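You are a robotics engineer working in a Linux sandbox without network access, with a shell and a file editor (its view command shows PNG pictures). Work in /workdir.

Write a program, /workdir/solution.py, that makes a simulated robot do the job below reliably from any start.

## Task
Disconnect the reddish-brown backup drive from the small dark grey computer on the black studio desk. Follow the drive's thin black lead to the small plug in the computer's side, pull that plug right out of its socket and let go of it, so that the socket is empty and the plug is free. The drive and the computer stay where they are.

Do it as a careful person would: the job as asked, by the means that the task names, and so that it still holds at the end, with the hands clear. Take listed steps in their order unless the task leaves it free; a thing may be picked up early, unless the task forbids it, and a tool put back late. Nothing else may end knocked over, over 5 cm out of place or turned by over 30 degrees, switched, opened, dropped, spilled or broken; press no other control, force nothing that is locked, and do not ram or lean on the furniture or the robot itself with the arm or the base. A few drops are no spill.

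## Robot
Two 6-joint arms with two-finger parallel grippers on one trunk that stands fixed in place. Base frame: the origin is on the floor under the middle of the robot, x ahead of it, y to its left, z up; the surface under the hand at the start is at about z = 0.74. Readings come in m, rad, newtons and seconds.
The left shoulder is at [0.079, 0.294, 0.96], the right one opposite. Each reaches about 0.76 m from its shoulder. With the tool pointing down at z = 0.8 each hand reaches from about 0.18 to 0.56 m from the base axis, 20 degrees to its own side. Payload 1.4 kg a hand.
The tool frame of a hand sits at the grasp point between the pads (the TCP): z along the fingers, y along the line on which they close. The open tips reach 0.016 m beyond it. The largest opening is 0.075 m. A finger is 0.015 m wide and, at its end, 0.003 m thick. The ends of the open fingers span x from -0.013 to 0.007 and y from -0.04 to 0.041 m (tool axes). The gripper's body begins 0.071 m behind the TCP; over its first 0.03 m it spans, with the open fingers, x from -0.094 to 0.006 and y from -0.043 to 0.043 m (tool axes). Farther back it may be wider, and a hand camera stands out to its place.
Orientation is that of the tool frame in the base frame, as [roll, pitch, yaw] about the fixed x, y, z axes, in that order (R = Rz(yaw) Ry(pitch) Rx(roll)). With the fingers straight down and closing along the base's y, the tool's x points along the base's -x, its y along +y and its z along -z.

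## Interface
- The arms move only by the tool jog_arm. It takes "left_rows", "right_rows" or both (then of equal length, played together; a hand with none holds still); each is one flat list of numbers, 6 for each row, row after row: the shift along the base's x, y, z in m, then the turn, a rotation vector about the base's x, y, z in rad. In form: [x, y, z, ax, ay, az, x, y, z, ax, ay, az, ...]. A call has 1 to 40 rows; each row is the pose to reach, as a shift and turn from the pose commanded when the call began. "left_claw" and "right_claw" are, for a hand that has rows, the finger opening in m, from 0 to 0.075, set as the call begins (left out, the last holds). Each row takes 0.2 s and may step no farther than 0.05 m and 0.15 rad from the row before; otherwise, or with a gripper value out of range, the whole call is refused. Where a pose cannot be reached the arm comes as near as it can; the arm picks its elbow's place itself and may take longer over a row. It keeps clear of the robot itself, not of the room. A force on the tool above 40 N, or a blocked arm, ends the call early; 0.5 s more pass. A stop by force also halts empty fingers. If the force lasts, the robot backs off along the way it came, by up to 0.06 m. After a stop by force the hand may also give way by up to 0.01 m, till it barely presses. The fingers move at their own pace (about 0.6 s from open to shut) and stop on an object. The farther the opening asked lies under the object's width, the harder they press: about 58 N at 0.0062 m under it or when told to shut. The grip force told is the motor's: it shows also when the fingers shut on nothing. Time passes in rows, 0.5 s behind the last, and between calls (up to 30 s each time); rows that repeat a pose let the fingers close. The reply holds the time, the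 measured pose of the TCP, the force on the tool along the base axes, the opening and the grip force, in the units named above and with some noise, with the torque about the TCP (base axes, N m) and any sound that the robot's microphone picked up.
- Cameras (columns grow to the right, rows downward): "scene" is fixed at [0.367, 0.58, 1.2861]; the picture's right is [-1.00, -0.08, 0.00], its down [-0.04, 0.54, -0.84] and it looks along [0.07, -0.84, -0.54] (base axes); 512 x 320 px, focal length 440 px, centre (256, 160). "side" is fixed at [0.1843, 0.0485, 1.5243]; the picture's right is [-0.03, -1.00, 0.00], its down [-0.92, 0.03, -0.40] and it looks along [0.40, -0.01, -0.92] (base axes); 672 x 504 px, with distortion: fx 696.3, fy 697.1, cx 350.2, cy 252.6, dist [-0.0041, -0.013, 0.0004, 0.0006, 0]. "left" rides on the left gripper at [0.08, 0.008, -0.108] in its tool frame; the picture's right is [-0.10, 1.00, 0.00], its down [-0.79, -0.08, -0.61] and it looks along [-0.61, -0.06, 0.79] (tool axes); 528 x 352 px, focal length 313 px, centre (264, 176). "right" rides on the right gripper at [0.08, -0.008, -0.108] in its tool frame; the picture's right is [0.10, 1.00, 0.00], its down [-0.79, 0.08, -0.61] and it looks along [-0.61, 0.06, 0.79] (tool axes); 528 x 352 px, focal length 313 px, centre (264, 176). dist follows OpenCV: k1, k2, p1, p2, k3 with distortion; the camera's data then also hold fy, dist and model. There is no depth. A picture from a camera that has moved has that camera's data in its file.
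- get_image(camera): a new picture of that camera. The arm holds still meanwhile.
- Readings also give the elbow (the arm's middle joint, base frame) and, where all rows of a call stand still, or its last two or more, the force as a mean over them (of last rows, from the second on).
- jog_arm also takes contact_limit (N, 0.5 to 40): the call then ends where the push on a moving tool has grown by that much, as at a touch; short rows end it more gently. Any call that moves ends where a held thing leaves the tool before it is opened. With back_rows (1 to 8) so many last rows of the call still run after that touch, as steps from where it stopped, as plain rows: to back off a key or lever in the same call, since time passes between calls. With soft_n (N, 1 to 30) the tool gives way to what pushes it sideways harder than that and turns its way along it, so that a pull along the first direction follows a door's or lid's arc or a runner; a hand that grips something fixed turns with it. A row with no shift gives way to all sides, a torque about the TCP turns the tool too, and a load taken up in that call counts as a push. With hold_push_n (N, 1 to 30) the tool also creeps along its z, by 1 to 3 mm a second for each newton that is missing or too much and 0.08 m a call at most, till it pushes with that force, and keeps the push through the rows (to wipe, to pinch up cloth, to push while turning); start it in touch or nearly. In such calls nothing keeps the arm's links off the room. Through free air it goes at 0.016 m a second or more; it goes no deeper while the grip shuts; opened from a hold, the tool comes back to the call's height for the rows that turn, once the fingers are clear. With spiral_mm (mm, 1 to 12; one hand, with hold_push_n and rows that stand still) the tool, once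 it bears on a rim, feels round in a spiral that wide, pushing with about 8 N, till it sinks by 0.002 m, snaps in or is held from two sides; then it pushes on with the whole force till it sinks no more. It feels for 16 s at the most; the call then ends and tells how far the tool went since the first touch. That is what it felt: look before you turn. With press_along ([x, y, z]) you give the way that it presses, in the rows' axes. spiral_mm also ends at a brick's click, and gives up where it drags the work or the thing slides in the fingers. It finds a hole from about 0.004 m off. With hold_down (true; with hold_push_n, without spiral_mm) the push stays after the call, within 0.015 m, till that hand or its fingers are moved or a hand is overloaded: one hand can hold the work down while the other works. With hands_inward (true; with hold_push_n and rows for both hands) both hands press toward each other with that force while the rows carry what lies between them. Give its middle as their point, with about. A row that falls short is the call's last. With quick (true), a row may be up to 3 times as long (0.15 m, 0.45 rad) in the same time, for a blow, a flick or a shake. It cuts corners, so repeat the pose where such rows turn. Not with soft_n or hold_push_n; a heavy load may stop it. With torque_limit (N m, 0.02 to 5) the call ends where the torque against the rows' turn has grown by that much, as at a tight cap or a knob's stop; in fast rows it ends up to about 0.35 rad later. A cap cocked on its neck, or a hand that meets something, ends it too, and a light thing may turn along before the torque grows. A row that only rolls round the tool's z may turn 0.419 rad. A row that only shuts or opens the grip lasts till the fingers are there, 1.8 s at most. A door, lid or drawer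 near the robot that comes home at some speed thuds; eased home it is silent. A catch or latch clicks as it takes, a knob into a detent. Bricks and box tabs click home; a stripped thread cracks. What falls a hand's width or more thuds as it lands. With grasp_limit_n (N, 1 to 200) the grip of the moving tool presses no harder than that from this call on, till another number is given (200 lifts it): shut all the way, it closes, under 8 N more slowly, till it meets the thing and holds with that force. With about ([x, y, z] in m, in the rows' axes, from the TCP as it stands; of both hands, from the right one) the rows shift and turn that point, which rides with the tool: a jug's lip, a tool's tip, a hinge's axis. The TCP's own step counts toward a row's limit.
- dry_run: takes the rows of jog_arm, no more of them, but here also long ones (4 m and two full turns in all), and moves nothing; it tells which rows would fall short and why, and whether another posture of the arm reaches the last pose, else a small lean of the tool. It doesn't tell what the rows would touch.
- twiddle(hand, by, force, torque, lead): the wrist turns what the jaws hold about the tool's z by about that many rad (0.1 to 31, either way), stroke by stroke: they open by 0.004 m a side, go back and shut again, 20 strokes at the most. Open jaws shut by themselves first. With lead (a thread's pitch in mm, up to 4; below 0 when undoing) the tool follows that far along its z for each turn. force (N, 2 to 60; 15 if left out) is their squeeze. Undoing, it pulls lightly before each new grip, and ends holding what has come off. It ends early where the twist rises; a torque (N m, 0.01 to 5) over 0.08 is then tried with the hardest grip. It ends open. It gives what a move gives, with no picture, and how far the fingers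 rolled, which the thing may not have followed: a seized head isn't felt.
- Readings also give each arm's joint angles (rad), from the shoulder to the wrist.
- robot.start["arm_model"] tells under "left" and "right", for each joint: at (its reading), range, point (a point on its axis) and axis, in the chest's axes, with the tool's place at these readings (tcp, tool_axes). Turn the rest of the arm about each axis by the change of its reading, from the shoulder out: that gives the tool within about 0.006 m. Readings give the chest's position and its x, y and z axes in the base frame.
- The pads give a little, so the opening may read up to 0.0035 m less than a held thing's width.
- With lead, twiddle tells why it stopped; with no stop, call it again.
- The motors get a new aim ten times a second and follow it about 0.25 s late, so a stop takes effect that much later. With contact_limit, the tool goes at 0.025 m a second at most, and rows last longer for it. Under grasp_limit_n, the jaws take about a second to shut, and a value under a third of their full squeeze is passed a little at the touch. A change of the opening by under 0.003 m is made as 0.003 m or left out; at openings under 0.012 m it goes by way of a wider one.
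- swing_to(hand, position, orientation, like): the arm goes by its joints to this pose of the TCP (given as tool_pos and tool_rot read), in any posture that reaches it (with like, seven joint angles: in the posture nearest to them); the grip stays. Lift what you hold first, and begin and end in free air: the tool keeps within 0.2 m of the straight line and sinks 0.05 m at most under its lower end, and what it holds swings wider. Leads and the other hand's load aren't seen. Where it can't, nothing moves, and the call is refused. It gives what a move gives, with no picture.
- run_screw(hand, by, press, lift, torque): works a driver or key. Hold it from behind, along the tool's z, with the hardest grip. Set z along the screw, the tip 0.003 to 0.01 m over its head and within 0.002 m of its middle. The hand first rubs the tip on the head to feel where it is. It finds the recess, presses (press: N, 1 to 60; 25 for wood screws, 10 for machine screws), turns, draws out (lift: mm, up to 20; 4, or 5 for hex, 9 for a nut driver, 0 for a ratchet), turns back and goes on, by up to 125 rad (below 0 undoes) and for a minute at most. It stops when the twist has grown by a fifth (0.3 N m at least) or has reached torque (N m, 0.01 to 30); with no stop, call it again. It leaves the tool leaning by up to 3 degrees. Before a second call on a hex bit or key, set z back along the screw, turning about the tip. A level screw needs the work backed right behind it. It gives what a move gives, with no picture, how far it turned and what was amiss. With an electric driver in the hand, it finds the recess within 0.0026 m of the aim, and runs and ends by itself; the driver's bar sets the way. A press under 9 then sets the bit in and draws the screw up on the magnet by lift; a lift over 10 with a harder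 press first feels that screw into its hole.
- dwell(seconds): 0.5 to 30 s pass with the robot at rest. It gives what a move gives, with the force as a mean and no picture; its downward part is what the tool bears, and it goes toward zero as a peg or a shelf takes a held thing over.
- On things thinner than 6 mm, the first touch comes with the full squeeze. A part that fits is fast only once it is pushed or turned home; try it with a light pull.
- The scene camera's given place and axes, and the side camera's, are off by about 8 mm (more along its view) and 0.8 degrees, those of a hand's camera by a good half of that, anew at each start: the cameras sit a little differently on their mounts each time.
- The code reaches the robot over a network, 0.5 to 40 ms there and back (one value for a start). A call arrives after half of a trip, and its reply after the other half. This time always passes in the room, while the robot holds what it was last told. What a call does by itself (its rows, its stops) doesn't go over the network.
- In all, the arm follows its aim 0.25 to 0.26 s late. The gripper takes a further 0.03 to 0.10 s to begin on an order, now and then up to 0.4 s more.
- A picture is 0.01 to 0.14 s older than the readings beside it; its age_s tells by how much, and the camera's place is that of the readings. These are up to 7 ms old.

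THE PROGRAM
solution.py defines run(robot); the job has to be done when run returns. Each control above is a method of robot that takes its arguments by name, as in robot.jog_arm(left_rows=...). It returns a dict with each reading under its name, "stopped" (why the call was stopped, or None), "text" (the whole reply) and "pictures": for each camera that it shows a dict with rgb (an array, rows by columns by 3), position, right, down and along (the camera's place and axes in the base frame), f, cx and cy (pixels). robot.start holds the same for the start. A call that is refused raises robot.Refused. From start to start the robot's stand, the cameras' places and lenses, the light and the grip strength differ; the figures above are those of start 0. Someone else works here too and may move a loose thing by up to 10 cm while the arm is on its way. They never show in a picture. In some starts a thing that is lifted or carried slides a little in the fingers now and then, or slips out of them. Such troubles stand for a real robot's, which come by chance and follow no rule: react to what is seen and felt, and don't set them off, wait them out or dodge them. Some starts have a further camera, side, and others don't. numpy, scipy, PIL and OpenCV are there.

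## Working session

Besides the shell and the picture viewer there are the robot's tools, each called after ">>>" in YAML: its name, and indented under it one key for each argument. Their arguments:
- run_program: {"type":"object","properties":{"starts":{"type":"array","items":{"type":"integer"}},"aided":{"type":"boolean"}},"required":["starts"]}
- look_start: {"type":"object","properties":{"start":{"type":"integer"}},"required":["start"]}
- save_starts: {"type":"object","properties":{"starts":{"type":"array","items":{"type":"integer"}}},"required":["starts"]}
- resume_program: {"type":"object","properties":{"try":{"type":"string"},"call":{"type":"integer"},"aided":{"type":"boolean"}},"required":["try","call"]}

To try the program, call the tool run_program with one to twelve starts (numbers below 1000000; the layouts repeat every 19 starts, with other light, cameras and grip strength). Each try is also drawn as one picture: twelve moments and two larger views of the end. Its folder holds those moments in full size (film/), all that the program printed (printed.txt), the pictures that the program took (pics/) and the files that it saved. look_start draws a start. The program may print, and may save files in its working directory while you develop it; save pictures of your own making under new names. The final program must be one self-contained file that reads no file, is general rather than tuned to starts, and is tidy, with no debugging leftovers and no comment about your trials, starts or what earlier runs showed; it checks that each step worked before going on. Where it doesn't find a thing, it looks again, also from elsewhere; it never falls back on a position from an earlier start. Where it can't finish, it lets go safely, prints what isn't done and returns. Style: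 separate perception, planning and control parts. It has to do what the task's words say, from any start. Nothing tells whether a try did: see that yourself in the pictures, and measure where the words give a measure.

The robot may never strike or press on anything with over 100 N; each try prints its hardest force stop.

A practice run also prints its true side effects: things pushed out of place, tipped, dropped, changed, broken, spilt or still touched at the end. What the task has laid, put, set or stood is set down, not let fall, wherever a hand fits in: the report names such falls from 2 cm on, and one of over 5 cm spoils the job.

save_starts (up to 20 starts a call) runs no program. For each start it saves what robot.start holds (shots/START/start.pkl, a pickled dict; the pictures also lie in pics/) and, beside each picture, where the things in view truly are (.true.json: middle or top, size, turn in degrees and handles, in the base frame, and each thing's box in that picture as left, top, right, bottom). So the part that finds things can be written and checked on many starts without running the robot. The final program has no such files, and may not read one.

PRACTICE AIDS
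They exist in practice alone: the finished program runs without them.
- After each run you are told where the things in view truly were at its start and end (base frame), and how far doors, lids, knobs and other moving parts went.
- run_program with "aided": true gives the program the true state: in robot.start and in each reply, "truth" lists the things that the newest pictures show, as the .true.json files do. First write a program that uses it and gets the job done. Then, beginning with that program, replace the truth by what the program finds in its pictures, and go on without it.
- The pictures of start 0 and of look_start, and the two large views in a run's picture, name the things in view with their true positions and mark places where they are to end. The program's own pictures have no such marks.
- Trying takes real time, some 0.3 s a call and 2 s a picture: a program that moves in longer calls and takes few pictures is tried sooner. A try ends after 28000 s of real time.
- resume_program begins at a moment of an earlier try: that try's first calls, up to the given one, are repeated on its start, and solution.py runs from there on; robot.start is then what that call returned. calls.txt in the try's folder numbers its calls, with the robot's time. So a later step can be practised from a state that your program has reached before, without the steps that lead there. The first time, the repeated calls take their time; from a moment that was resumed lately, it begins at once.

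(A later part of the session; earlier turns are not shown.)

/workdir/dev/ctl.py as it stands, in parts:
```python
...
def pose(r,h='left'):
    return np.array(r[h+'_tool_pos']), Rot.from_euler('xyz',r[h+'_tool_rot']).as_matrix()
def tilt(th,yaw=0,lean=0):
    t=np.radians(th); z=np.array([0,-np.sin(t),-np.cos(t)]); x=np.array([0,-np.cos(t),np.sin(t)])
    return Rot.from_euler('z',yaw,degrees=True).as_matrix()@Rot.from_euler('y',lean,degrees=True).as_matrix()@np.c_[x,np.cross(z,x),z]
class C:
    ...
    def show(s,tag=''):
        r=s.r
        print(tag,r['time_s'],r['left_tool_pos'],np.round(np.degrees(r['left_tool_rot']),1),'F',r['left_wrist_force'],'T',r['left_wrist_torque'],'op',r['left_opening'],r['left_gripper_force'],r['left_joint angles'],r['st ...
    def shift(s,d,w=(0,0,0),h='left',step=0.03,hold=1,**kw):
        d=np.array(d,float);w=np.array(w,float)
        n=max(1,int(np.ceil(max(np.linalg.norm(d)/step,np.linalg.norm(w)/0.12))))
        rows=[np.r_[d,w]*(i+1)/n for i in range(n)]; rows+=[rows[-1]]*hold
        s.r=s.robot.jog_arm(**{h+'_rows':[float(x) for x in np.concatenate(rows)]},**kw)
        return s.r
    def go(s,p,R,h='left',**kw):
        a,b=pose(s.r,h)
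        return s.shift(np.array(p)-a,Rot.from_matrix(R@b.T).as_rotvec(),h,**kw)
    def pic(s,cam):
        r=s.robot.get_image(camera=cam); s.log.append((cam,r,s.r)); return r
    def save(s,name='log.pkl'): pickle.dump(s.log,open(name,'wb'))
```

```bash
cd /workdir; python3 -c "
import cv2,numpy as np,pickle
ims=[]
for i in range(20):
    a=cv2.imread(f'shots/{i}/pics/000_left.png')[115:205,150:390]
    a=(255*(a/255.)**0.6).astype(np.uint8); a=cv2.resize(a,None,fx=1.6,fy=1.6,interpolation=cv2.INTER_CUBIC)
    for u,v in [(181,145),(345,131)]: cv2.drawMarker(a,(int((u-150)*1.6),int((v-115)*1.6)),(0,0,255),0,7)
    ims.append(a)
cv2.imwrite('dev/m.png',np.vstack([np.hstack(ims[i:i+4]) for i in range(0,20,4)]))
import json
for i in range(40):
    s=pickle.load(open(f'shots/{i}/start.pkl','rb')); P=s['pictures']
    t=json.load(open(f'shots/{i}/pics/000_scene.true.json'))['things']
    pl=[x for x in t if 'plug' in x['name']]
    if i>=20: print(i,'side' in P,pl and pl[0]['centre'],P['scene']['position'],P['scene']['f'],P['left']['f'],P['left']['rgb'].shape,'dist' in P['scene'],'dist' in P['left'])
"
```

```text
20 True [0.535, -0.018, 0.79] [0.0887 0.3865 1.2913] 439.6 312.8 (352, 528, 3) False False
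21 True [0.485, -0.018, 0.79] [0.2657 0.5287 1.2402] 439.6 312.8 (352, 528, 3) False False
22 True [0.535, 0.032, 0.79] [0.1773 0.5336 1.2602] 439.6 312.8 (352, 528, 3) False False
23 True [0.535, -0.018, 0.79] [0.52   0.4631 1.2836] 439.6 312.8 (352, 528, 3) False False
24 True [0.485, -0.018, 0.79] [0.6919 0.1788 1.4342] 439.6 312.8 (352, 528, 3) False False
25 True [0.535, 0.032, 0.79] [0.0505 0.8029 1.3932] 439.6 312.8 (352, 528, 3) False False
26 True [0.535, -0.018, 0.79] [0.252  0.5343 1.2504] 439.6 312.8 (352, 528, 3) False False
27 True [0.485, -0.018, 0.79] [0.2186 0.4682 1.2561] 439.6 312.8 (352, 528, 3) False False
28 True [0.535, 0.032, 0.79] [0.7443 0.1962 1.4317] 439.6 312.8 (352, 528, 3) False False
29 True [0.535, -0.018, 0.79] [0.4072 0.4992 1.2176] 439.6 312.8 (352, 528, 3) False False
30 True [0.485, -0.018, 0.79] [0.6739 0.2628 1.3883] 439.6 312.8 (352, 528, 3) False False
31 True [0.535, -0.018, 0.79] [0.5279 0.5162 1.217 ] 439.6 312.8 (352, 528, 3) False False
32 True [0.485, -0.018, 0.79] [0.4434 0.4504 1.3209] 439.6 312.8 (352, 528, 3) False False
33 True [0.485, -0.018, 0.79] [0.3128 0.4536 1.3246] 439.6 312.8 (352, 528, 3) False False
34 True [0.485, -0.018, 0.79] [0.7076 0.2191 1.3932] 439.6 312.8 (352, 528, 3) False False
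35 True [0.485, -0.018, 0.79] [0.2889 0.4826 1.2704] 439.6 312.8 (352, 528, 3) False False
36 True [0.485, -0.018, 0.79] [0.6671 0.3042 1.361 ] 439.6 312.8 (352, 528, 3) False False
37 True [0.485, -0.018, 0.79] [0.5442 0.3358 1.3803] 439.6 312.8 (352, 528, 3) False False
38 True [0.535, 0.032, 0.79] [0.668  0.3142 1.4164] 439.6 312.8 (352, 528, 3) False False
39 True [0.535, -0.018, 0.79] [0.0816 0.6805 1.4828] 439.6 312.8 (352, 528, 3) False False
```

View /workdir/dev/m.png

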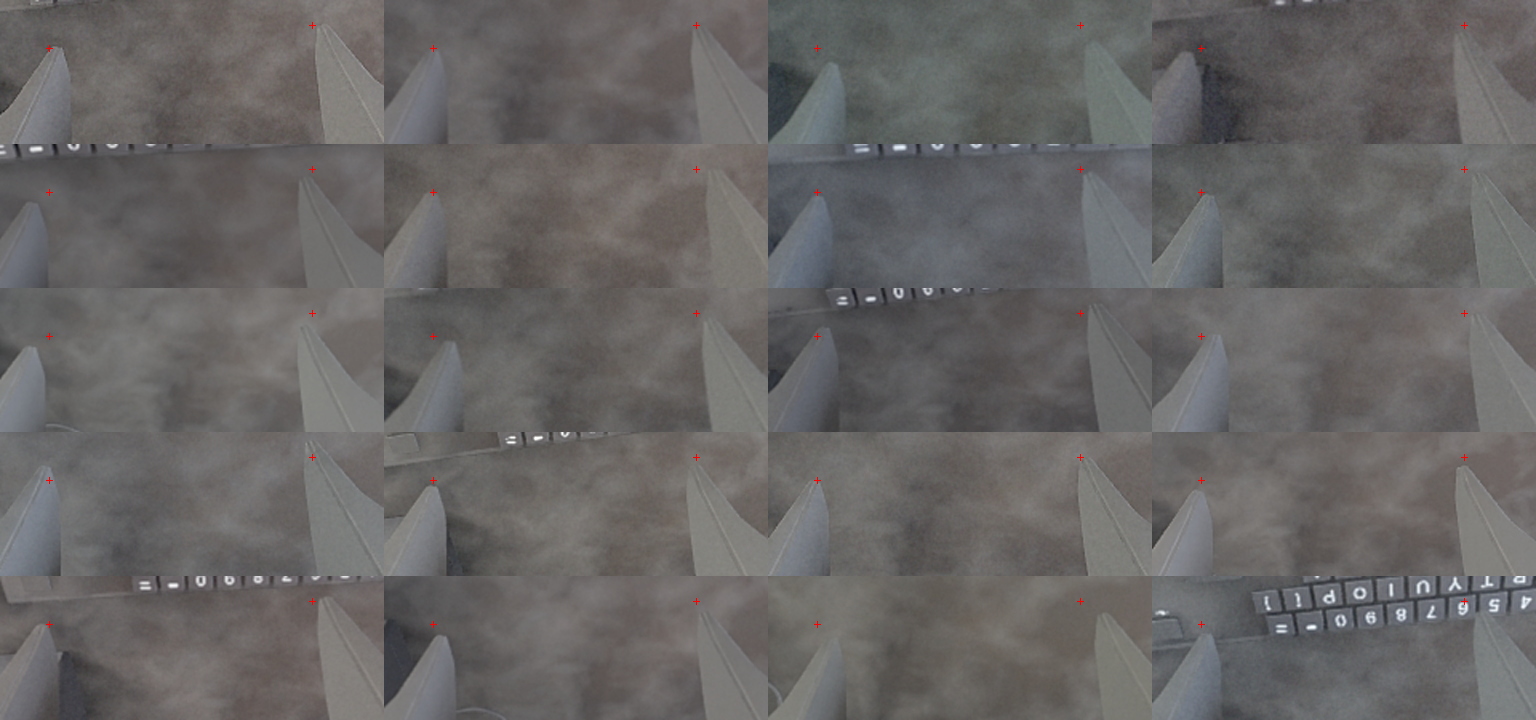

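```bash
cd /workdir; cat > dev/exp3.py <<'E'
def run(robot):
    import io,contextlib
    buf=io.StringIO()
    with contextlib.redirect_stdout(buf): res=run2(robot)
    open('out.txt','w').write(buf.getvalue()); print(res)
def run2(robot):
    np.set_printoptions(suppress=True,precision=4,linewidth=200)
    c=C(robot)
    def tr(r): print('   truth',[(t['name'],t['centre'],t.get('yaw'),t.get('tilt'),t.get('corners')) for t in r['truth'] if 'key' not in t['name'] and 'bar' not in t['name']])
    def plug(r): return np.array([t for t in r['truth'] if 'plug' in t['name']][0]['centre'])
    P=plug(robot.start); print(P)
    rng=np.random.default_rng(int(robot.start['left_tool_pos'][0]*1e4))
    e=rng.normal(0,0.008,3)
    c.go(P+e+(0.0,0.085,0.10),tilt(60,-6)); c.show('survey'); c.go(P+e+(0.0,0.085,0.10),tilt(60,-6)); c.show('survey')
    r=c.pic('left'); tr(r); P2=plug(r)
    c.shift((0,0,0),left_claw=0.036,hold=3); c.pic('left')
    if np.linalg.norm(P2-P)>0.003: print('MOVED',P,P2)
    P=P2
    for d,th,yaw in [((0,0.045,0.07),45,0),((0,0.02,0.03),40,0),((0,0.006,0.005),40,0)]:
        for k in range(2):
            c.go(P+d,tilt(th,yaw),step=0.02); c.show(str(d))
        r=c.pic('left')
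    c.shift((0,0,0),left_claw=0.0,hold=4); c.show('shut'); tr(c.pic('left'))
    y0=pose(c.r)[0][1]; F=0
    for i in range(20):
        c.shift((0,0.006,0),step=0.003); c.show('pull %d'%(6*i+6))
        F=max(F,-c.r['left_wrist_force'][1])
        if pose(c.r)[0][1]-y0>0.022 or c.r['stopped']: break
    out=(6*i+6,F,pose(c.r)[0][1]-y0,c.r['left_opening'])
    r=c.pic('left'); tr(r)
    for k in range(3):
        c.go(P+(0.02,0.045,-0.023),tilt(35),step=0.008); c.show('down')
    r=c.pic('left'); tr(r); z=plug(r)
    c.shift((0,0,0),left_claw=0.035,hold=4); c.show('open'); tr(c.pic('left'))
    c.shift((0,0.02,0.05)); c.show('up')
    c.go(P+(0.0,0.085,0.10),tilt(60,-6),left_claw=0.075); c.show('survey'); tr(c.pic('left'))
    c.save()
    return out,z,'MOVED' if np.linalg.norm(P2-plug(robot.start))>0.003 else ''
E
cat dev/ctl.py dev/exp3.py > solution.py
```

```text
(no output)
```

>>> run_program:
  starts: [3,4,5,6,7,8,9,10,11,12]
  aided: true

```text
start 3: the program ran to its end; ended at 31 s after 32 calls; force stops 0; side effects: none; picture: runs/006_start3/film.png
truly, at the start (base frame, m): backup drive plug middle [0.535, 0.032, 0.79], turned 81.0 degrees; trackpad middle [0.368, -0.225, 0.744], turned -93.0 degrees; lock key middle [0.4, 0.005, 0.753], slid to -0.0 (shut 0.0, open 0.003); typing key full stop middle [0.346, 0.135, 0.753], slid to -0.0 (shut 0.0, open 0.002); typing key comma middle [0.346, 0.156, 0.753], slid to -0.0 (shut 0.0, open 0.002); typing key solidus middle [0.346, 0.113, 0.753], slid to -0.0 (shut 0.0, open 0.002); typing key m middle [0.346, 0.178, 0.753], slid to -0.0 (shut 0.0, open 0.002); typing key l middle [0.366, 0.141, 0.753], slid to -0.0 (shut 0.0, open 0.002); typing key k middle [0.366, 0.162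, 0.753], slid to -0.0 (shut 0.0, open 0.002); typing key semicolon middle [0.366, 0.119, 0.753], slid to -0.0 (shut 0.0, open 0.002); space bar middle [0.325, 0.21, 0.753], slid to -0.0 (shut 0.0, open 0.003); typing key n middle [0.346, 0.199, 0.753], slid to -0.0 (shut 0.0, open 0.002); typing key j middle [0.366, 0.184, 0.753], slid to -0.0 (shut 0.0, open 0.002); typing key o middle [0.386, 0.147, 0.753], slid to -0.0 (shut 0.0, open 0.002); typing key p middle [0.386, 0.125, 0.753], slid to -0.0 (shut 0.0, open 0.002); enter key middle [0.357, 0.05, 0.753], slid to -0.0 (shut 0.0, open 0.003)
truly, at the end (base frame, m): backup drive plug middle [0.578, 0.042, 0.748], turned 157.0 degrees; backup drive lead middle [0.608, 0.042, 0.808]; typing key hyphen-minus middle [0.406, 0.11, 0.753], slid to -0.0 (shut 0.0, open 0.002); typing key zero middle [0.406, 0.131, 0.753], slid to -0.0 (shut 0.0, open 0.002); typing key equals sign middle [0.406, 0.088, 0.753], slid to -0.0 (shut 0.0, open 0.002); typing key nine middle [0.406, 0.153, 0.753], slid to -0.0 (shut 0.0, open 0.002); typing key eight middle [0.406, 0.174, 0.753], slid to -0.0 (shut 0.0, open 0.002); typing key p middle [0.386, 0.125, 0.753], slid to -0.0 (shut 0.0, open 0.002); typing key left square bracket middle [0.386, 0.104, 0.753], slid to -0.0 (shut 0.0, open 0.002); typing key o middle [0.386, 0.147, 0.753], slid to -0.0 (shut 0.0, open 0.002); typing key seven middle [0.406, 0.196, 0.753], slid to -0.0 (shut 0.0, open 0.002); typing key right square bracket middle [0.386, 0.082, 0.753], slid to -0.0 (shut 0.0, open 0.002); typing key i middle [0.386, 0.168, 0.753], slid to -0.0 (shut 0.0, open 0.002); typing key six middle [0.406, 0.217, 0.753], slid to -0.0 (shut 0.0, open 0.002); typing key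 u middle [0.386, 0.19, 0.753], slid to -0.0 (shut 0.0, open 0.002); typing key semicolon middle [0.366, 0.119, 0.753], slid to -0.0 (shut 0.0, open 0.002)
truly, parts that move: lock key slides from 0 (shut) to 3 (open) mm: -0 at the start, -0 to -0 on the way, -0 at the end; typing key full stop slides from 0 (shut) to 2 (open) mm: -0 at the start, -0 to -0 on the way, -0 at the end; typing key comma slides from 0 (shut) to 2 (open) mm: -0 at the start, -0 to -0 on the way, -0 at the end; typing key solidus slides from 0 (shut) to 2 (open) mm: -0 at the start, -0 to -0 on the way, -0 at the end; typing key m slides from 0 (shut) to 2 (open) mm: -0 at the start, -0 to -0 on the way, -0 at the end; typing key l slides from 0 (shut) to 2 (open) mm: -0 at the start, -0 to -0 on the way, -0 at the end; typing key k slides from 0 (shut) to 2 (open) mm: -0 at the start, -0 to -0 on the way, -0 at the end; typing key semicolon slides from 0 (shut) to 2 (open) mm: -0 at the start, -0 to -0 on the way, -0 at the end
((36, 9.3, np.float64(0.026199999999999994), 0.0156), array([0.562, 0.055, 0.777]), '')

start 4: the program ran to its end; ended at 34 s after 35 calls; force stops 0; side effects: none; picture: runs/006_start4/film.png
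truly, at the start (base frame, m): backup drive plug middle [0.535, -0.018, 0.79], turned 81.0 degrees; typing key j middle [0.366, 0.134, 0.753], slid to -0.0 (shut 0.0, open 0.002); typing key h middle [0.366, 0.155, 0.753], slid to -0.0 (shut 0.0, open 0.002); typing key u middle [0.386, 0.14, 0.753], slid to -0.0 (shut 0.0, open 0.002); typing key n middle [0.346, 0.149, 0.753], slid to -0.0 (shut 0.0, open 0.002); typing key y middle [0.386, 0.161, 0.753], slid to -0.0 (shut 0.0, open 0.002); typing key m middle [0.346, 0.128, 0.753], slid to -0.0 (shut 0.0, open 0.002); typing key i middle [0.386, 0.118, 0.753], slid to -0.0 (shut 0.0, open 0.002); typing key k middle [0.366, 0.112, 0.753], slid to -0.0 (shut 0.0, open 0.002); typing key g middle [0.366, 0.177, 0.753], slid to -0.0 (shut 0.0, open 0.002); typing key b middle [0.346, 0.171, 0.753], slid to -0.0 (shut 0.0, open 0.002); typing key seven middle [0.406, 0.146, 0.753], slid to -0.0 (shut 0.0, open 0.002); typing key t middle [0.386, 0.183, 0.753], slid to -0.0 (shut 0.0, open 0.002); typing key eight middle [0.406, 0.124, 0.753], slid to -0.0 (shut 0.0, open 0.002); typing key comma middle [0.346, 0.106, 0.753], slid to -0.0 (shut 0.0, open 0.002); typing key six middle [0.406, 0.167, 0.753], slid to -0.0 (shut 0.0, open 0.002)
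truly, at the end (base frame, m): backup drive plug middle [0.558, 0.045, 0.748], turned 147.0 degrees; backup drive lead middle [0.601, 0.004, 0.812]; typing key zero middle [0.406, 0.081, 0.753], slid to -0.0 (shut 0.0, open 0.002); typing key nine middle [0.406, 0.103, 0.753], slid to -0.0 (shut 0.0, open 0.002); typing key hyphen-minus middle [0.406, 0.06, 0.753], slid to -0.0 (shut 0.0, open 0.002); typing key eight middle [0.406, 0.124, 0.753], slid to -0.0 (shut 0.0, open 0.002); typing key equals sign middle [0.406, 0.038, 0.753], slid to -0.0 (shut 0.0, open 0.002); typing key seven middle [0.406, 0.146, 0.753], slid to -0.0 (shut 0.0, open 0.002); typing key p middle [0.386, 0.075, 0.753], slid to -0.0 (shut 0.0, open 0.002); typing key o middle [0.386, 0.097, 0.753], slid to -0.0 (shut 0.0, open 0.002); typing key left square bracket middle [0.386, 0.054, 0.753], slid to -0.0 (shut 0.0, open 0.002); typing key i middle [0.386, 0.118, 0.753], slid to -0.0 (shut 0.0, open 0.002); typing key six middle [0.406, 0.167, 0.753], slid to -0.0 (shut 0.0, open 0.002); typing key right square bracket middle [0.386, 0.032, 0.753], slid to -0.0 (shut 0.0, open 0.002); typing key u middle [0.386, 0.14, 0.753], slid to -0.0 (shut 0.0, open 0.002); typing key five middle [0.406, 0.189, 0.753], slid to -0.0 (shut 0.0, open 0.002)
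truly, parts that move: typing key j slides from 0 (shut) to 2 (open) mm: -0 at the start, -0 to -0 on the way, -0 at the end; typing key h slides from 0 (shut) to 2 (open) mm: -0 at the start, -0 to -0 on the way, -0 at the end; typing key u slides from 0 (shut) to 2 (open) mm: -0 at the start, -0 to -0 on the way, -0 at the end; typing key n slides from 0 (shut) to 2 (open) mm: -0 at the start, -0 to -0 on the way, -0 at the end; typing key y slides from 0 (shut) to 2 (open) mm: -0 at the start, -0 to -0 on the way, -0 at the end; typing key m slides from 0 (shut) to 2 (open) mm: -0 at the start, -0 to -0 on the way, -0 at the end; typing key i slides from 0 (shut) to 2 (open) mm: -0 at the start, -0 to -0 on the way, -0 at the end; typing key k slides from 0 (shut) to 2 (open) mm: -0 at the start, -0 to -0 on the way, -0 at the end
((54, 16.8, np.float64(0.0387), 0.0151), array([0.567, 0.006, 0.778]), '')

start 5: the program ran to its end; ended at 33 s after 34 calls; force stops 0; side effects: none; picture: runs/006_start5/film.png
truly, at the start (base frame, m): backup drive plug middle [0.485, -0.018, 0.79], turned 81.0 degrees; backup start button middle [0.526, -0.22, 0.889], slid to -0.0 (shut 0.0, open 0.003); backup drive middle [0.56, -0.17, 0.912], turned -90.0 degrees; trackpad middle [0.318, -0.275, 0.744], turned -93.0 degrees; computer middle [0.52, -0.15, 0.797], turned -90.0 degrees; typing key n middle [0.296, 0.149, 0.753], slid to -0.0 (shut 0.0, open 0.002); typing key h middle [0.316, 0.155, 0.753], slid to -0.0 (shut 0.0, open 0.002); typing key b middle [0.296, 0.171, 0.753], slid to -0.0 (shut 0.0, open 0.002); typing key g middle [0.316, 0.177, 0.753], slid to -0.0 (shut 0.0, open 0.002); typing key j middle [0.316, 0.134, 0.753],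 slid to -0.0 (shut 0.0, open 0.002); space bar middle [0.275, 0.16, 0.753], slid to -0.0 (shut 0.0, open 0.003); typing key m middle [0.296, 0.128, 0.753], slid to -0.0 (shut 0.0, open 0.002); typing key y middle [0.336, 0.161, 0.753], slid to -0.0 (shut 0.0, open 0.002); typing key v middle [0.296, 0.192, 0.753], slid to -0.0 (shut 0.0, open 0.002); typing key u middle [0.336, 0.14, 0.753], slid to -0.0 (shut 0.0, open 0.002); typing key t middle [0.336, 0.183, 0.753], slid to -0.0 (shut 0.0, open 0.002)
truly, at the end (base frame, m): backup drive plug middle [0.502, 0.07, 0.749], turned 104.0 degrees; backup drive lead middle [0.551, 0.004, 0.811]; typing key zero middle [0.356, 0.081, 0.753], slid to -0.0 (shut 0.0, open 0.002); typing key nine middle [0.356, 0.103, 0.753], slid to -0.0 (shut 0.0, open 0.002); typing key hyphen-minus middle [0.356, 0.06, 0.753], slid to -0.0 (shut 0.0, open 0.002); typing key eight middle [0.356, 0.124, 0.753], slid to -0.0 (shut 0.0, open 0.002); typing key equals sign middle [0.356, 0.038, 0.753], slid to -0.0 (shut 0.0, open 0.002); typing key seven middle [0.356, 0.146, 0.753], slid to -0.0 (shut 0.0, open 0.002); typing key o middle [0.336, 0.097, 0.753], slid to -0.0 (shut 0.0, open 0.002); typing key p middle [0.336, 0.075, 0.753], slid to -0.0 (shut 0.0, open 0.002); typing key six middle [0.356, 0.167, 0.753], slid to -0.0 (shut 0.0, open 0.002); typing key i middle [0.336, 0.118, 0.753], slid to -0.0 (shut 0.0, open 0.002); typing key left square bracket middle [0.336, 0.054, 0.753], slid to -0.0 (shut 0.0, open 0.002); typing key u middle [0.336, 0.14, 0.753], slid to -0.0 (shut 0.0, open 0.002); typing key right square bracket middle [0.336, 0.032, 0.753], slid to -0.0 (shut 0.0, open 0.002); typing key five middle [0.356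, 0.189, 0.753], slid to -0.0 (shut 0.0, open 0.002)
truly, parts that move: backup start button slides from 0 (shut) to 3 (open) mm: -0 at the start, -0 to -0 on the way, -0 at the end; typing key n slides from 0 (shut) to 2 (open) mm: -0 at the start, -0 to -0 on the way, -0 at the end; typing key h slides from 0 (shut) to 2 (open) mm: -0 at the start, -0 to -0 on the way, -0 at the end; typing key b slides from 0 (shut) to 2 (open) mm: -0 at the start, -0 to -0 on the way, -0 at the end; typing key g slides from 0 (shut) to 2 (open) mm: -0 at the start, -0 to -0 on the way, -0 at the end; typing key j slides from 0 (shut) to 2 (open) mm: -0 at the start, -0 to -0 on the way, -0 at the end; space bar slides from 0 (shut) to 3 (open) mm: -0 at the start, -0 to -0 on the way, -0 at the end; typing key m slides from 0 (shut) to 2 (open) mm: -0 at the start, -0 to -0 on the way, -0 at the end
((48, 14.5, np.float64(0.0341), 0.0151), array([0.524, 0.004, 0.778]), '')

start 6: the program ran to its end; ended at 32 s after 34 calls; force stops 0; side effects: none; picture: runs/006_start6/film.png
truly, at the start (base frame, m): backup drive plug middle [0.535, 0.032, 0.79], turned 81.0 degrees; typing key l middle [0.366, 0.141, 0.753], slid to -0.0 (shut 0.0, open 0.002); typing key k middle [0.366, 0.162, 0.753], slid to -0.0 (shut 0.0, open 0.002); typing key comma middle [0.346, 0.156, 0.753], slid to -0.0 (shut 0.0, open 0.002); typing key o middle [0.386, 0.147, 0.753], slid to -0.0 (shut 0.0, open 0.002); typing key full stop middle [0.346, 0.135, 0.753], slid to -0.0 (shut 0.0, open 0.002); typing key semicolon middle [0.366, 0.119, 0.753], slid to -0.0 (shut 0.0, open 0.002); typing key i middle [0.386, 0.168, 0.753], slid to -0.0 (shut 0.0, open 0.002);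 typing key p middle [0.386, 0.125, 0.753], slid to -0.0 (shut 0.0, open 0.002); typing key m middle [0.346, 0.178, 0.753], slid to -0.0 (shut 0.0, open 0.002); typing key j middle [0.366, 0.184, 0.753], slid to -0.0 (shut 0.0, open 0.002); typing key solidus middle [0.346, 0.113, 0.753], slid to -0.0 (shut 0.0, open 0.002); typing key nine middle [0.406, 0.153, 0.753], slid to -0.0 (shut 0.0, open 0.002); typing key zero middle [0.406, 0.131, 0.753], slid to -0.0 (shut 0.0, open 0.002); typing key u middle [0.386, 0.19, 0.753], slid to -0.0 (shut 0.0, open 0.002); typing key left square bracket middle [0.386, 0.104, 0.753], slid to -0.0 (shut 0.0, open 0.002)
truly, at the end (base frame, m): backup drive plug middle [0.558, 0.13, 0.744], turned 95.0 degrees; backup drive lead middle [0.603, 0.052, 0.809]; typing key zero middle [0.406, 0.131, 0.753], slid to -0.0 (shut 0.0, open 0.002); typing key hyphen-minus middle [0.406, 0.11, 0.753], slid to -0.0 (shut 0.0, open 0.002); typing key nine middle [0.406, 0.153, 0.753], slid to -0.0 (shut 0.0, open 0.002); typing key equals sign middle [0.406, 0.088, 0.753], slid to -0.0 (shut 0.0, open 0.002); typing key eight middle [0.406, 0.174, 0.753], slid to -0.0 (shut 0.0, open 0.002); typing key seven middle [0.406, 0.196, 0.753], slid to -0.0 (shut 0.0, open 0.002); typing key p middle [0.386, 0.125, 0.753], slid to -0.0 (shut 0.0, open 0.002); typing key o middle [0.386, 0.147, 0.753], slid to -0.0 (shut 0.0, open 0.002); typing key left square bracket middle [0.386, 0.104, 0.753], slid to -0.0 (shut 0.0, open 0.002); typing key i middle [0.386, 0.168, 0.753], slid to -0.0 (shut 0.0, open 0.002); typing key right square bracket middle [0.386, 0.082, 0.753], slid to -0.0 (shut 0.0, open 0.002); typing key six middle [0.406,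 0.217, 0.753], slid to -0.0 (shut 0.0, open 0.002); typing key u middle [0.386, 0.19, 0.753], slid to -0.0 (shut 0.0, open 0.002); typing key semicolon middle [0.366, 0.119, 0.753], slid to -0.0 (shut 0.0, open 0.002)
truly, parts that move: typing key l slides from 0 (shut) to 2 (open) mm: -0 at the start, -0 to -0 on the way, -0 at the end; typing key k slides from 0 (shut) to 2 (open) mm: -0 at the start, -0 to -0 on the way, -0 at the end; typing key comma slides from 0 (shut) to 2 (open) mm: -0 at the start, -0 to -0 on the way, -0 at the end; typing key o slides from 0 (shut) to 2 (open) mm: -0 at the start, -0 to -0 on the way, -0 at the end; typing key full stop slides from 0 (shut) to 2 (open) mm: -0 at the start, -0 to -0 on the way, -0 at the end; typing key semicolon slides from 0 (shut) to 2 (open) mm: -0 at the start, -0 to -0 on the way, -0 at the end; typing key i slides from 0 (shut) to 2 (open) mm: -0 at the start, -0 to -0 on the way, -0 at the end; typing key p slides from 0 (shut) to 2 (open) mm: -0 at the start, -0 to -0 on the way, -0 at the end
((48, 13.0, np.float64(0.036599999999999994), 0.015), array([0.567, 0.056, 0.776]), '')

start 7: the program ran to its end; ended at 35 s after 35 calls; force stops 0; side effects: none; picture: runs/006_start7/film.png
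truly, at the start (base frame, m): backup drive plug middle [0.535, -0.018, 0.79], turned 81.0 degrees; trackpad middle [0.368, -0.275, 0.744], turned -93.0 degrees; typing key g middle [0.366, 0.177, 0.753], slid to -0.0 (shut 0.0, open 0.002); typing key b middle [0.346, 0.171, 0.753], slid to -0.0 (shut 0.0, open 0.002); typing key h middle [0.366, 0.155, 0.753], slid to -0.0 (shut 0.0, open 0.002); typing key n middle [0.346, 0.149, 0.753], slid to -0.0 (shut 0.0, open 0.002); typing key v middle [0.346, 0.192, 0.753], slid to -0.0 (shut 0.0, open 0.002); typing key y middle [0.386, 0.161, 0.753], slid to -0.0 (shut 0.0, open 0.002); typing key f middle [0.366, 0.198, 0.753], slid to -0.0 (shut 0.0, open 0.002); typing key t middle [0.386, 0.183, 0.753], slid to -0.0 (shut 0.0, open 0.002); space bar middle [0.325, 0.16, 0.753], slid to -0.0 (shut 0.0, open 0.003); typing key j middle [0.366, 0.134, 0.753], slid to -0.0 (shut 0.0, open 0.002); typing key u middle [0.386, 0.14, 0.753], slid to -0.0 (shut 0.0, open 0.002); typing key m middle [0.346, 0.128, 0.753], slid to -0.0 (shut 0.0, open 0.002); typing key r middle [0.386, 0.204, 0.753], slid to -0.0 (shut 0.0, open 0.002); typing key c middle [0.346, 0.214, 0.753], slid to -0.0 (shut 0.0, open 0.002)
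truly, at the end (base frame, m): backup drive plug middle [0.557, 0.088, 0.749], turned 69.0 degrees; backup drive lead middle [0.601, 0.004, 0.811]; typing key zero middle [0.406, 0.081, 0.753], slid to -0.0 (shut 0.0, open 0.002); typing key nine middle [0.406, 0.103, 0.753], slid to -0.0 (shut 0.0, open 0.002); trackpad middle [0.368, -0.275, 0.744], turned -93.0 degrees; typing key hyphen-minus middle [0.406, 0.06, 0.753], slid to -0.0 (shut 0.0, open 0.002); typing key eight middle [0.406, 0.124, 0.753], slid to -0.0 (shut 0.0, open 0.002); typing key equals sign middle [0.406, 0.038, 0.753], slid to -0.0 (shut 0.0, open 0.002); typing key seven middle [0.406, 0.146, 0.753], slid to -0.0 (shut 0.0, open 0.002); typing key p middle [0.386, 0.075, 0.753], slid to -0.0 (shut 0.0, open 0.002); typing key o middle [0.386, 0.097, 0.753], slid to -0.0 (shut 0.0, open 0.002); typing key left square bracket middle [0.386, 0.054, 0.753], slid to -0.0 (shut 0.0, open 0.002); typing key i middle [0.386, 0.118, 0.753], slid to -0.0 (shut 0.0, open 0.002); typing key six middle [0.406, 0.167, 0.753], slid to -0.0 (shut 0.0, open 0.002); typing key right square bracket middle [0.386, 0.032, 0.753], slid to -0.0 (shut 0.0, open 0.002); typing key u middle [0.386, 0.14, 0.753], slid to -0.0 (shut 0.0, open 0.002)
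truly, parts that move: typing key g slides from 0 (shut) to 2 (open) mm: -0 at the start, -0 to -0 on the way, -0 at the end; typing key b slides from 0 (shut) to 2 (open) mm: -0 at the start, -0 to -0 on the way, -0 at the end; typing key h slides from 0 (shut) to 2 (open) mm: -0 at the start, -0 to -0 on the way, -0 at the end; typing key n slides from 0 (shut) to 2 (open) mm: -0 at the start, -0 to -0 on the way, -0 at the end; typing key v slides from 0 (shut) to 2 (open) mm: -0 at the start, -0 to -0 on the way, -0 at the end; typing key y slides from 0 (shut) to 2 (open) mm: -0 at the start, -0 to -0 on the way, -0 at the end; typing key f slides from 0 (shut) to 2 (open) mm: -0 at the start, -0 to -0 on the way, -0 at the end; typing key t slides from 0 (shut) to 2 (open) mm: -0 at the start, -0 to -0 on the way, -0 at the end
((54, 18.1, np.float64(0.041), 0.0148), array([0.567, 0.002, 0.777]), '')

start 8: the program ran to its end; ended at 32 s after 34 calls; force stops 0; side effects: none; picture: runs/006_start8/film.png
truly, at the start (base frame, m): backup drive plug middle [0.485, -0.018, 0.79], turned 81.0 degrees; backup start button middle [0.526, -0.22, 0.889], slid to -0.0 (shut 0.0, open 0.003); computer middle [0.52, -0.15, 0.797], turned -90.0 degrees; lock key middle [0.35, -0.045, 0.753], slid to -0.0 (shut 0.0, open 0.003); backup drive middle [0.56, -0.17, 0.912], turned -90.0 degrees; trackpad middle [0.318, -0.275, 0.744], turned -93.0 degrees; typing key m middle [0.296, 0.128, 0.753], slid to -0.0 (shut 0.0, open 0.002); typing key j middle [0.316, 0.134, 0.753], slid to -0.0 (shut 0.0, open 0.002); typing key n middle [0.296, 0.149, 0.753], slid to -0.0 (shut 0.0, open 0.002); typing key h middle [0.316, 0.155, 0.753], slid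 to -0.0 (shut 0.0, open 0.002); typing key k middle [0.316, 0.112, 0.753], slid to -0.0 (shut 0.0, open 0.002); typing key comma middle [0.296, 0.106, 0.753], slid to -0.0 (shut 0.0, open 0.002); typing key u middle [0.336, 0.14, 0.753], slid to -0.0 (shut 0.0, open 0.002); space bar middle [0.275, 0.16, 0.753], slid to -0.0 (shut 0.0, open 0.003); typing key b middle [0.296, 0.171, 0.753], slid to -0.0 (shut 0.0, open 0.002); typing key i middle [0.336, 0.118, 0.753], slid to -0.0 (shut 0.0, open 0.002)
truly, at the end (base frame, m): backup drive plug middle [0.513, 0.003, 0.746], turned 153.0 degrees; backup drive lead middle [0.552, -0.007, 0.807]; typing key zero middle [0.356, 0.081, 0.753], slid to -0.0 (shut 0.0, open 0.002); typing key hyphen-minus middle [0.356, 0.06, 0.753], slid to -0.0 (shut 0.0, open 0.002); typing key nine middle [0.356, 0.103, 0.753], slid to -0.0 (shut 0.0, open 0.002); typing key equals sign middle [0.356, 0.038, 0.753], slid to -0.0 (shut 0.0, open 0.002); computer middle [0.52, -0.15, 0.797], turned -90.0 degrees; typing key eight middle [0.356, 0.124, 0.753], slid to -0.0 (shut 0.0, open 0.002); lock key middle [0.35, -0.045, 0.753], slid to -0.0 (shut 0.0, open 0.003); typing key p middle [0.336, 0.075, 0.753], slid to -0.0 (shut 0.0, open 0.002); typing key left square bracket middle [0.336, 0.054, 0.753], slid to -0.0 (shut 0.0, open 0.002); typing key seven middle [0.356, 0.146, 0.753], slid to -0.0 (shut 0.0, open 0.002); typing key o middle [0.336, 0.097, 0.753], slid to -0.0 (shut 0.0, open 0.002); backup drive middle [0.56, -0.17, 0.912], turned -90.0 degrees; typing key right square bracket middle [0.336, 0.032, 0.753], slid to -0.0 (shut 0.0, open 0.002); trackpad middle [0.318, -0.275, 0.744], turned -93.0 degrees
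truly, parts that move: backup start button slides from 0 (shut) to 3 (open) mm: -0 at the start, -0 to -0 on the way, -0 at the end; lock key slides from 0 (shut) to 3 (open) mm: -0 at the start, -0 to -0 on the way, -0 at the end; typing key m slides from 0 (shut) to 2 (open) mm: -0 at the start, -0 to -0 on the way, -0 at the end; typing key j slides from 0 (shut) to 2 (open) mm: -0 at the start, -0 to -0 on the way, -0 at the end; typing key n slides from 0 (shut) to 2 (open) mm: -0 at the start, -0 to -0 on the way, -0 at the end; typing key h slides from 0 (shut) to 2 (open) mm: -0 at the start, -0 to -0 on the way, -0 at the end; typing key k slides from 0 (shut) to 2 (open) mm: -0 at the start, -0 to -0 on the way, -0 at the end; typing key comma slides from 0 (shut) to 2 (open) mm: -0 at the start, -0 to -0 on the way, -0 at the end
((48, 19.0, np.float64(0.040499999999999994), 0.0153), array([0.505, 0.014, 0.764]), '')

start 9: the program ran to its end; ended at 30 s after 32 calls; force stops 0; side effects: none; picture: runs/006_start9/film.png
truly, at the start (base frame, m): backup drive plug middle [0.535, 0.032, 0.79], turned 81.0 degrees; typing key n middle [0.346, 0.199, 0.753], slid to -0.0 (shut 0.0, open 0.002); space bar middle [0.325, 0.21, 0.753], slid to -0.0 (shut 0.0, open 0.003); typing key b middle [0.346, 0.221, 0.753], slid to -0.0 (shut 0.0, open 0.002); typing key m middle [0.346, 0.178, 0.753], slid to -0.0 (shut 0.0, open 0.002); typing key h middle [0.366, 0.205, 0.753], slid to -0.0 (shut 0.0, open 0.002); typing key j middle [0.366, 0.184, 0.753], slid to -0.0 (shut 0.0, open 0.002); typing key g middle [0.366, 0.227, 0.753], slid to -0.0 (shut 0.0, open 0.002); typing key v middle [0.346, 0.242, 0.753], slid to -0.0 (shut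 0.0, open 0.002); typing key comma middle [0.346, 0.156, 0.753], slid to -0.0 (shut 0.0, open 0.002); typing key k middle [0.366, 0.162, 0.753], slid to -0.0 (shut 0.0, open 0.002); typing key u middle [0.386, 0.19, 0.753], slid to -0.0 (shut 0.0, open 0.002); typing key y middle [0.386, 0.211, 0.753], slid to -0.0 (shut 0.0, open 0.002); typing key f middle [0.366, 0.248, 0.753], slid to -0.0 (shut 0.0, open 0.002); typing key i middle [0.386, 0.168, 0.753], slid to -0.0 (shut 0.0, open 0.002); typing key t middle [0.386, 0.233, 0.753], slid to -0.0 (shut 0.0, open 0.002)
truly, at the end (base frame, m): backup drive plug middle [0.612, 0.03, 0.748], turned -178.0 degrees; backup drive lead middle [0.617, 0.04, 0.808]; typing key hyphen-minus middle [0.406, 0.11, 0.753], slid to -0.0 (shut 0.0, open 0.002); typing key zero middle [0.406, 0.131, 0.753], slid to -0.0 (shut 0.0, open 0.002); typing key equals sign middle [0.406, 0.088, 0.753], slid to -0.0 (shut 0.0, open 0.002); typing key nine middle [0.406, 0.153, 0.753], slid to -0.0 (shut 0.0, open 0.002); typing key eight middle [0.406, 0.174, 0.753], slid to -0.0 (shut 0.0, open 0.002); typing key left square bracket middle [0.386, 0.104, 0.753], slid to -0.0 (shut 0.0, open 0.002); typing key p middle [0.386, 0.125, 0.753], slid to -0.0 (shut 0.0, open 0.002); typing key right square bracket middle [0.386, 0.082, 0.753], slid to -0.0 (shut 0.0, open 0.002); typing key o middle [0.386, 0.147, 0.753], slid to -0.0 (shut 0.0, open 0.002); typing key seven middle [0.406, 0.196, 0.753], slid to -0.0 (shut 0.0, open 0.002); typing key i middle [0.386, 0.168, 0.753], slid to -0.0 (shut 0.0, open 0.002); typing key semicolon middle [0.366, 0.119, 0.753], slid to -0.0 (shut 0.0, open 0.002); typing key six middle [0.406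, 0.217, 0.753], slid to -0.0 (shut 0.0, open 0.002); typing key u middle [0.386, 0.19, 0.753], slid to -0.0 (shut 0.0, open 0.002)
truly, parts that move: typing key n slides from 0 (shut) to 2 (open) mm: -0 at the start, -0 to -0 on the way, -0 at the end; space bar slides from 0 (shut) to 3 (open) mm: -0 at the start, -0 to -0 on the way, -0 at the end; typing key b slides from 0 (shut) to 2 (open) mm: -0 at the start, -0 to -0 on the way, -0 at the end; typing key m slides from 0 (shut) to 2 (open) mm: -0 at the start, -0 to -0 on the way, -0 at the end; typing key h slides from 0 (shut) to 2 (open) mm: -0 at the start, -0 to -0 on the way, -0 at the end; typing key j slides from 0 (shut) to 2 (open) mm: -0 at the start, -0 to -0 on the way, -0 at the end; typing key g slides from 0 (shut) to 2 (open) mm: -0 at the start, -0 to -0 on the way, -0 at the end; typing key v slides from 0 (shut) to 2 (open) mm: -0 at the start, -0 to -0 on the way, -0 at the end
((36, 10.7, np.float64(0.0269), 0.0156), array([0.558, 0.056, 0.775]), '')

start 10: the program ran to its end; ended at 34 s after 34 calls; force stops 0; side effects: none; picture: runs/006_start10/film.png
truly, at the start (base frame, m): backup drive plug middle [0.535, -0.018, 0.79], turned 81.0 degrees; trackpad middle [0.368, -0.275, 0.744], turned -93.0 degrees; lock key middle [0.4, -0.045, 0.753], slid to -0.0 (shut 0.0, open 0.003); space bar middle [0.325, 0.16, 0.753], slid to -0.0 (shut 0.0, open 0.003); typing key m middle [0.346, 0.128, 0.753], slid to -0.0 (shut 0.0, open 0.002); typing key n middle [0.346, 0.149, 0.753], slid to -0.0 (shut 0.0, open 0.002); typing key comma middle [0.346, 0.106, 0.753], slid to -0.0 (shut 0.0, open 0.002); backup start button middle [0.576, -0.22, 0.889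], slid to -0.0 (shut 0.0, open 0.003); typing key b middle [0.346, 0.171, 0.753], slid to -0.0 (shut 0.0, open 0.002); typing key j middle [0.366, 0.134, 0.753], slid to -0.0 (shut 0.0, open 0.002); typing key full stop middle [0.346, 0.085, 0.753], slid to -0.0 (shut 0.0, open 0.002); enter key middle [0.357, 0.0, 0.753], slid to -0.0 (shut 0.0, open 0.003); typing key k middle [0.366, 0.112, 0.753], slid to -0.0 (shut 0.0, open 0.002); typing key h middle [0.366, 0.155, 0.753], slid to -0.0 (shut 0.0, open 0.002); typing key l middle [0.366, 0.091, 0.753], slid to -0.0 (shut 0.0, open 0.002); typing key v middle [0.346, 0.192, 0.753], slid to -0.0 (shut 0.0, open 0.002)
truly, at the end (base frame, m): backup drive plug middle [0.544, 0.07, 0.746], turned 81.0 degrees; backup drive lead middle [0.598, 0.0, 0.809]; typing key hyphen-minus middle [0.406, 0.06, 0.753], slid to -0.0 (shut 0.0, open 0.002); typing key zero middle [0.406, 0.081, 0.753], slid to -0.0 (shut 0.0, open 0.002); typing key equals sign middle [0.406, 0.038, 0.753], slid to -0.0 (shut 0.0, open 0.002); typing key nine middle [0.406, 0.103, 0.753], slid to -0.0 (shut 0.0, open 0.002); typing key p middle [0.386, 0.075, 0.753], slid to -0.0 (shut 0.0, open 0.002); typing key left square bracket middle [0.386, 0.054, 0.753], slid to -0.0 (shut 0.0, open 0.002); typing key o middle [0.386, 0.097, 0.753], slid to -0.0 (shut 0.0, open 0.002); typing key right square bracket middle [0.386, 0.032, 0.753], slid to -0.0 (shut 0.0, open 0.002); trackpad middle [0.368, -0.275, 0.744], turned -93.0 degrees; typing key semicolon middle [0.366, 0.069, 0.753], slid to -0.0 (shut 0.0, open 0.002); typing key l middle [0.366, 0.091, 0.753], slid to -0.0 (shut 0.0, open 0.002); lock key middle [0.4, -0.045, 0.753],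 slid to -0.0 (shut 0.0, open 0.003); typing key k middle [0.366, 0.112, 0.753], slid to -0.0 (shut 0.0, open 0.002); typing key five middle [0.406, 0.189, 0.753], slid to -0.0 (shut 0.0, open 0.002)
truly, parts that move: lock key slides from 0 (shut) to 3 (open) mm: -0 at the start, -0 to -0 on the way, -0 at the end; space bar slides from 0 (shut) to 3 (open) mm: -0 at the start, -0 to -0 on the way, -0 at the end; typing key m slides from 0 (shut) to 2 (open) mm: -0 at the start, -0 to -0 on the way, -0 at the end; typing key n slides from 0 (shut) to 2 (open) mm: -0 at the start, -0 to -0 on the way, -0 at the end; typing key comma slides from 0 (shut) to 2 (open) mm: -0 at the start, -0 to -0 on the way, -0 at the end; backup start button slides from 0 (shut) to 3 (open) mm: -0 at the start, -0 to -0 on the way, -0 at the end; typing key b slides from 0 (shut) to 2 (open) mm: -0 at the start, -0 to -0 on the way, -0 at the end; typing key j slides from 0 (shut) to 2 (open) mm: -0 at the start, -0 to -0 on the way, -0 at the end
((48, 16.0, np.float64(0.036699999999999997), 0.0156), array([0.561, 0.005, 0.777]), '')

start 11: the program ran to its end; ended at 30 s after 32 calls; force stops 0; side effects: none; picture: runs/006_start11/film.png
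truly, at the start (base frame, m): backup drive plug middle [0.485, -0.018, 0.79], turned 81.0 degrees; typing key eight middle [0.356, 0.124, 0.753], slid to -0.0 (shut 0.0, open 0.002); typing key nine middle [0.356, 0.103, 0.753], slid to -0.0 (shut 0.0, open 0.002); typing key seven middle [0.356, 0.146, 0.753], slid to -0.0 (shut 0.0, open 0.002); typing key i middle [0.336, 0.118, 0.753], slid to -0.0 (shut 0.0, open 0.002); typing key zero middle [0.356, 0.081, 0.753], slid to -0.0 (shut 0.0, open 0.002); typing key u middle [0.336, 0.14, 0.753], slid to -0.0 (shut 0.0, open 0.002); typing key o middle [0.336, 0.097, 0.753], slid to -0.0 (shut 0.0, open 0.002); typing key six middle [0.356, 0.167, 0.753], slid to -0.0 (shut 0.0, open 0.002); typing key y middle [0.336, 0.161, 0.753], slid to -0.0 (shut 0.0, open 0.002); typing key p middle [0.336, 0.075, 0.753], slid to -0.0 (shut 0.0, open 0.002); typing key k middle [0.316, 0.112, 0.753], slid to -0.0 (shut 0.0, open 0.002); typing key hyphen-minus middle [0.356, 0.06, 0.753], slid to -0.0 (shut 0.0, open 0.002); typing key j middle [0.316, 0.134, 0.753], slid to -0.0 (shut 0.0, open 0.002); typing key l middle [0.316, 0.091, 0.753], slid to -0.0 (shut 0.0, open 0.002); typing key h middle [0.316, 0.155, 0.753], slid to -0.0 (shut 0.0, open 0.002)
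truly, at the end (base frame, m): backup drive plug middle [0.502, 0.059, 0.749], turned 117.0 degrees; backup drive lead middle [0.552, 0.004, 0.812]; typing key zero middle [0.356, 0.081, 0.753], slid to -0.0 (shut 0.0, open 0.002); typing key hyphen-minus middle [0.356, 0.06, 0.753], slid to -0.0 (shut 0.0, open 0.002); typing key nine middle [0.356, 0.103, 0.753], slid to -0.0 (shut 0.0, open 0.002); typing key equals sign middle [0.356, 0.038, 0.753], slid to -0.0 (shut 0.0, open 0.002); typing key eight middle [0.356, 0.124, 0.753], slid to -0.0 (shut 0.0, open 0.002); typing key seven middle [0.356, 0.146, 0.753], slid to -0.0 (shut 0.0, open 0.002); typing key p middle [0.336, 0.075, 0.753], slid to -0.0 (shut 0.0, open 0.002); typing key o middle [0.336, 0.097, 0.753], slid to -0.0 (shut 0.0, open 0.002); typing key left square bracket middle [0.336, 0.054, 0.753], slid to -0.0 (shut 0.0, open 0.002); typing key i middle [0.336, 0.118, 0.753], slid to -0.0 (shut 0.0, open 0.002); typing key right square bracket middle [0.336, 0.032, 0.753], slid to -0.0 (shut 0.0, open 0.002); typing key six middle [0.356, 0.167, 0.753], slid to -0.0 (shut 0.0, open 0.002); typing key u middle [0.336, 0.14, 0.753], slid to -0.0 (shut 0.0, open 0.002); typing key l middle [0.316, 0.091, 0.753], slid to -0.0 (shut 0.0, open 0.002)
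truly, parts that move: typing key eight slides from 0 (shut) to 2 (open) mm: -0 at the start, -0 to -0 on the way, -0 at the end; typing key nine slides from 0 (shut) to 2 (open) mm: -0 at the start, -0 to -0 on the way, -0 at the end; typing key seven slides from 0 (shut) to 2 (open) mm: -0 at the start, -0 to -0 on the way, -0 at the end; typing key i slides from 0 (shut) to 2 (open) mm: -0 at the start, -0 to -0 on the way, -0 at the end; typing key zero slides from 0 (shut) to 2 (open) mm: -0 at the start, -0 to -0 on the way, -0 at the end; typing key u slides from 0 (shut) to 2 (open) mm: -0 at the start, -0 to -0 on the way, -0 at the end; typing key o slides from 0 (shut) to 2 (open) mm: -0 at the start, -0 to -0 on the way, -0 at the end; typing key six slides from 0 (shut) to 2 (open) mm: -0 at the start, -0 to -0 on the way, -0 at the end
((36, 11.1, np.float64(0.0269), 0.0151), array([0.52 , 0.004, 0.779]), '')

start 12: the program ran to its end; ended at 33 s after 34 calls; force stops 0; side effects: none; picture: runs/006_start12/film.png
truly, at the start (base frame, m): backup drive plug middle [0.535, -0.018, 0.79], turned 81.0 degrees; typing key y middle [0.386, 0.161, 0.753], slid to -0.0 (shut 0.0, open 0.002); typing key t middle [0.386, 0.183, 0.753], slid to -0.0 (shut 0.0, open 0.002); typing key six middle [0.406, 0.167, 0.753], slid to -0.0 (shut 0.0, open 0.002); typing key h middle [0.366, 0.155, 0.753], slid to -0.0 (shut 0.0, open 0.002); typing key g middle [0.366, 0.177, 0.753], slid to -0.0 (shut 0.0, open 0.002); typing key u middle [0.386, 0.14, 0.753], slid to -0.0 (shut 0.0, open 0.002); typing key seven middle [0.406, 0.146, 0.753], slid to -0.0 (shut 0.0, open 0.002); typing key five middle [0.406, 0.189, 0.753], slid to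 -0.0 (shut 0.0, open 0.002); typing key j middle [0.366, 0.134, 0.753], slid to -0.0 (shut 0.0, open 0.002); typing key f middle [0.366, 0.198, 0.753], slid to -0.0 (shut 0.0, open 0.002); typing key r middle [0.386, 0.204, 0.753], slid to -0.0 (shut 0.0, open 0.002); typing key b middle [0.346, 0.171, 0.753], slid to -0.0 (shut 0.0, open 0.002); typing key n middle [0.346, 0.149, 0.753], slid to -0.0 (shut 0.0, open 0.002); typing key eight middle [0.406, 0.124, 0.753], slid to -0.0 (shut 0.0, open 0.002); typing key i middle [0.386, 0.118, 0.753], slid to -0.0 (shut 0.0, open 0.002)
truly, at the end (base frame, m): backup drive plug middle [0.55, 0.062, 0.748], turned 108.0 degrees; backup drive lead middle [0.602, 0.002, 0.81]; typing key zero middle [0.406, 0.081, 0.753], slid to -0.0 (shut 0.0, open 0.002); typing key hyphen-minus middle [0.406, 0.06, 0.753], slid to -0.0 (shut 0.0, open 0.002); typing key nine middle [0.406, 0.103, 0.753], slid to -0.0 (shut 0.0, open 0.002); typing key equals sign middle [0.406, 0.038, 0.753], slid to -0.0 (shut 0.0, open 0.002); typing key eight middle [0.406, 0.124, 0.753], slid to -0.0 (shut 0.0, open 0.002); typing key seven middle [0.406, 0.146, 0.753], slid to -0.0 (shut 0.0, open 0.002); typing key p middle [0.386, 0.075, 0.753], slid to -0.0 (shut 0.0, open 0.002); typing key o middle [0.386, 0.097, 0.753], slid to -0.0 (shut 0.0, open 0.002); typing key left square bracket middle [0.386, 0.054, 0.753], slid to -0.0 (shut 0.0, open 0.002); typing key i middle [0.386, 0.118, 0.753], slid to -0.0 (shut 0.0, open 0.002); typing key right square bracket middle [0.386, 0.032, 0.753], slid to -0.0 (shut 0.0, open 0.002); typing key six middle [0.406, 0.167, 0.753], slid to -0.0 (shut 0.0, open 0.002); typing key u middle [0.386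, 0.14, 0.753], slid to -0.0 (shut 0.0, open 0.002); typing key semicolon middle [0.366, 0.069, 0.753], slid to -0.0 (shut 0.0, open 0.002)
truly, parts that move: typing key y slides from 0 (shut) to 2 (open) mm: -0 at the start, -0 to -0 on the way, -0 at the end; typing key t slides from 0 (shut) to 2 (open) mm: -0 at the start, -0 to -0 on the way, -0 at the end; typing key six slides from 0 (shut) to 2 (open) mm: -0 at the start, -0 to -0 on the way, -0 at the end; typing key h slides from 0 (shut) to 2 (open) mm: -0 at the start, -0 to -0 on the way, -0 at the end; typing key g slides from 0 (shut) to 2 (open) mm: -0 at the start, -0 to -0 on the way, -0 at the end; typing key u slides from 0 (shut) to 2 (open) mm: -0 at the start, -0 to -0 on the way, -0 at the end; typing key seven slides from 0 (shut) to 2 (open) mm: -0 at the start, -0 to -0 on the way, -0 at the end; typing key five slides from 0 (shut) to 2 (open) mm: -0 at the start, -0 to -0 on the way, -0 at the end
((48, 16.5, np.float64(0.0338), 0.0154), array([0.563, 0.004, 0.778]), '')
```

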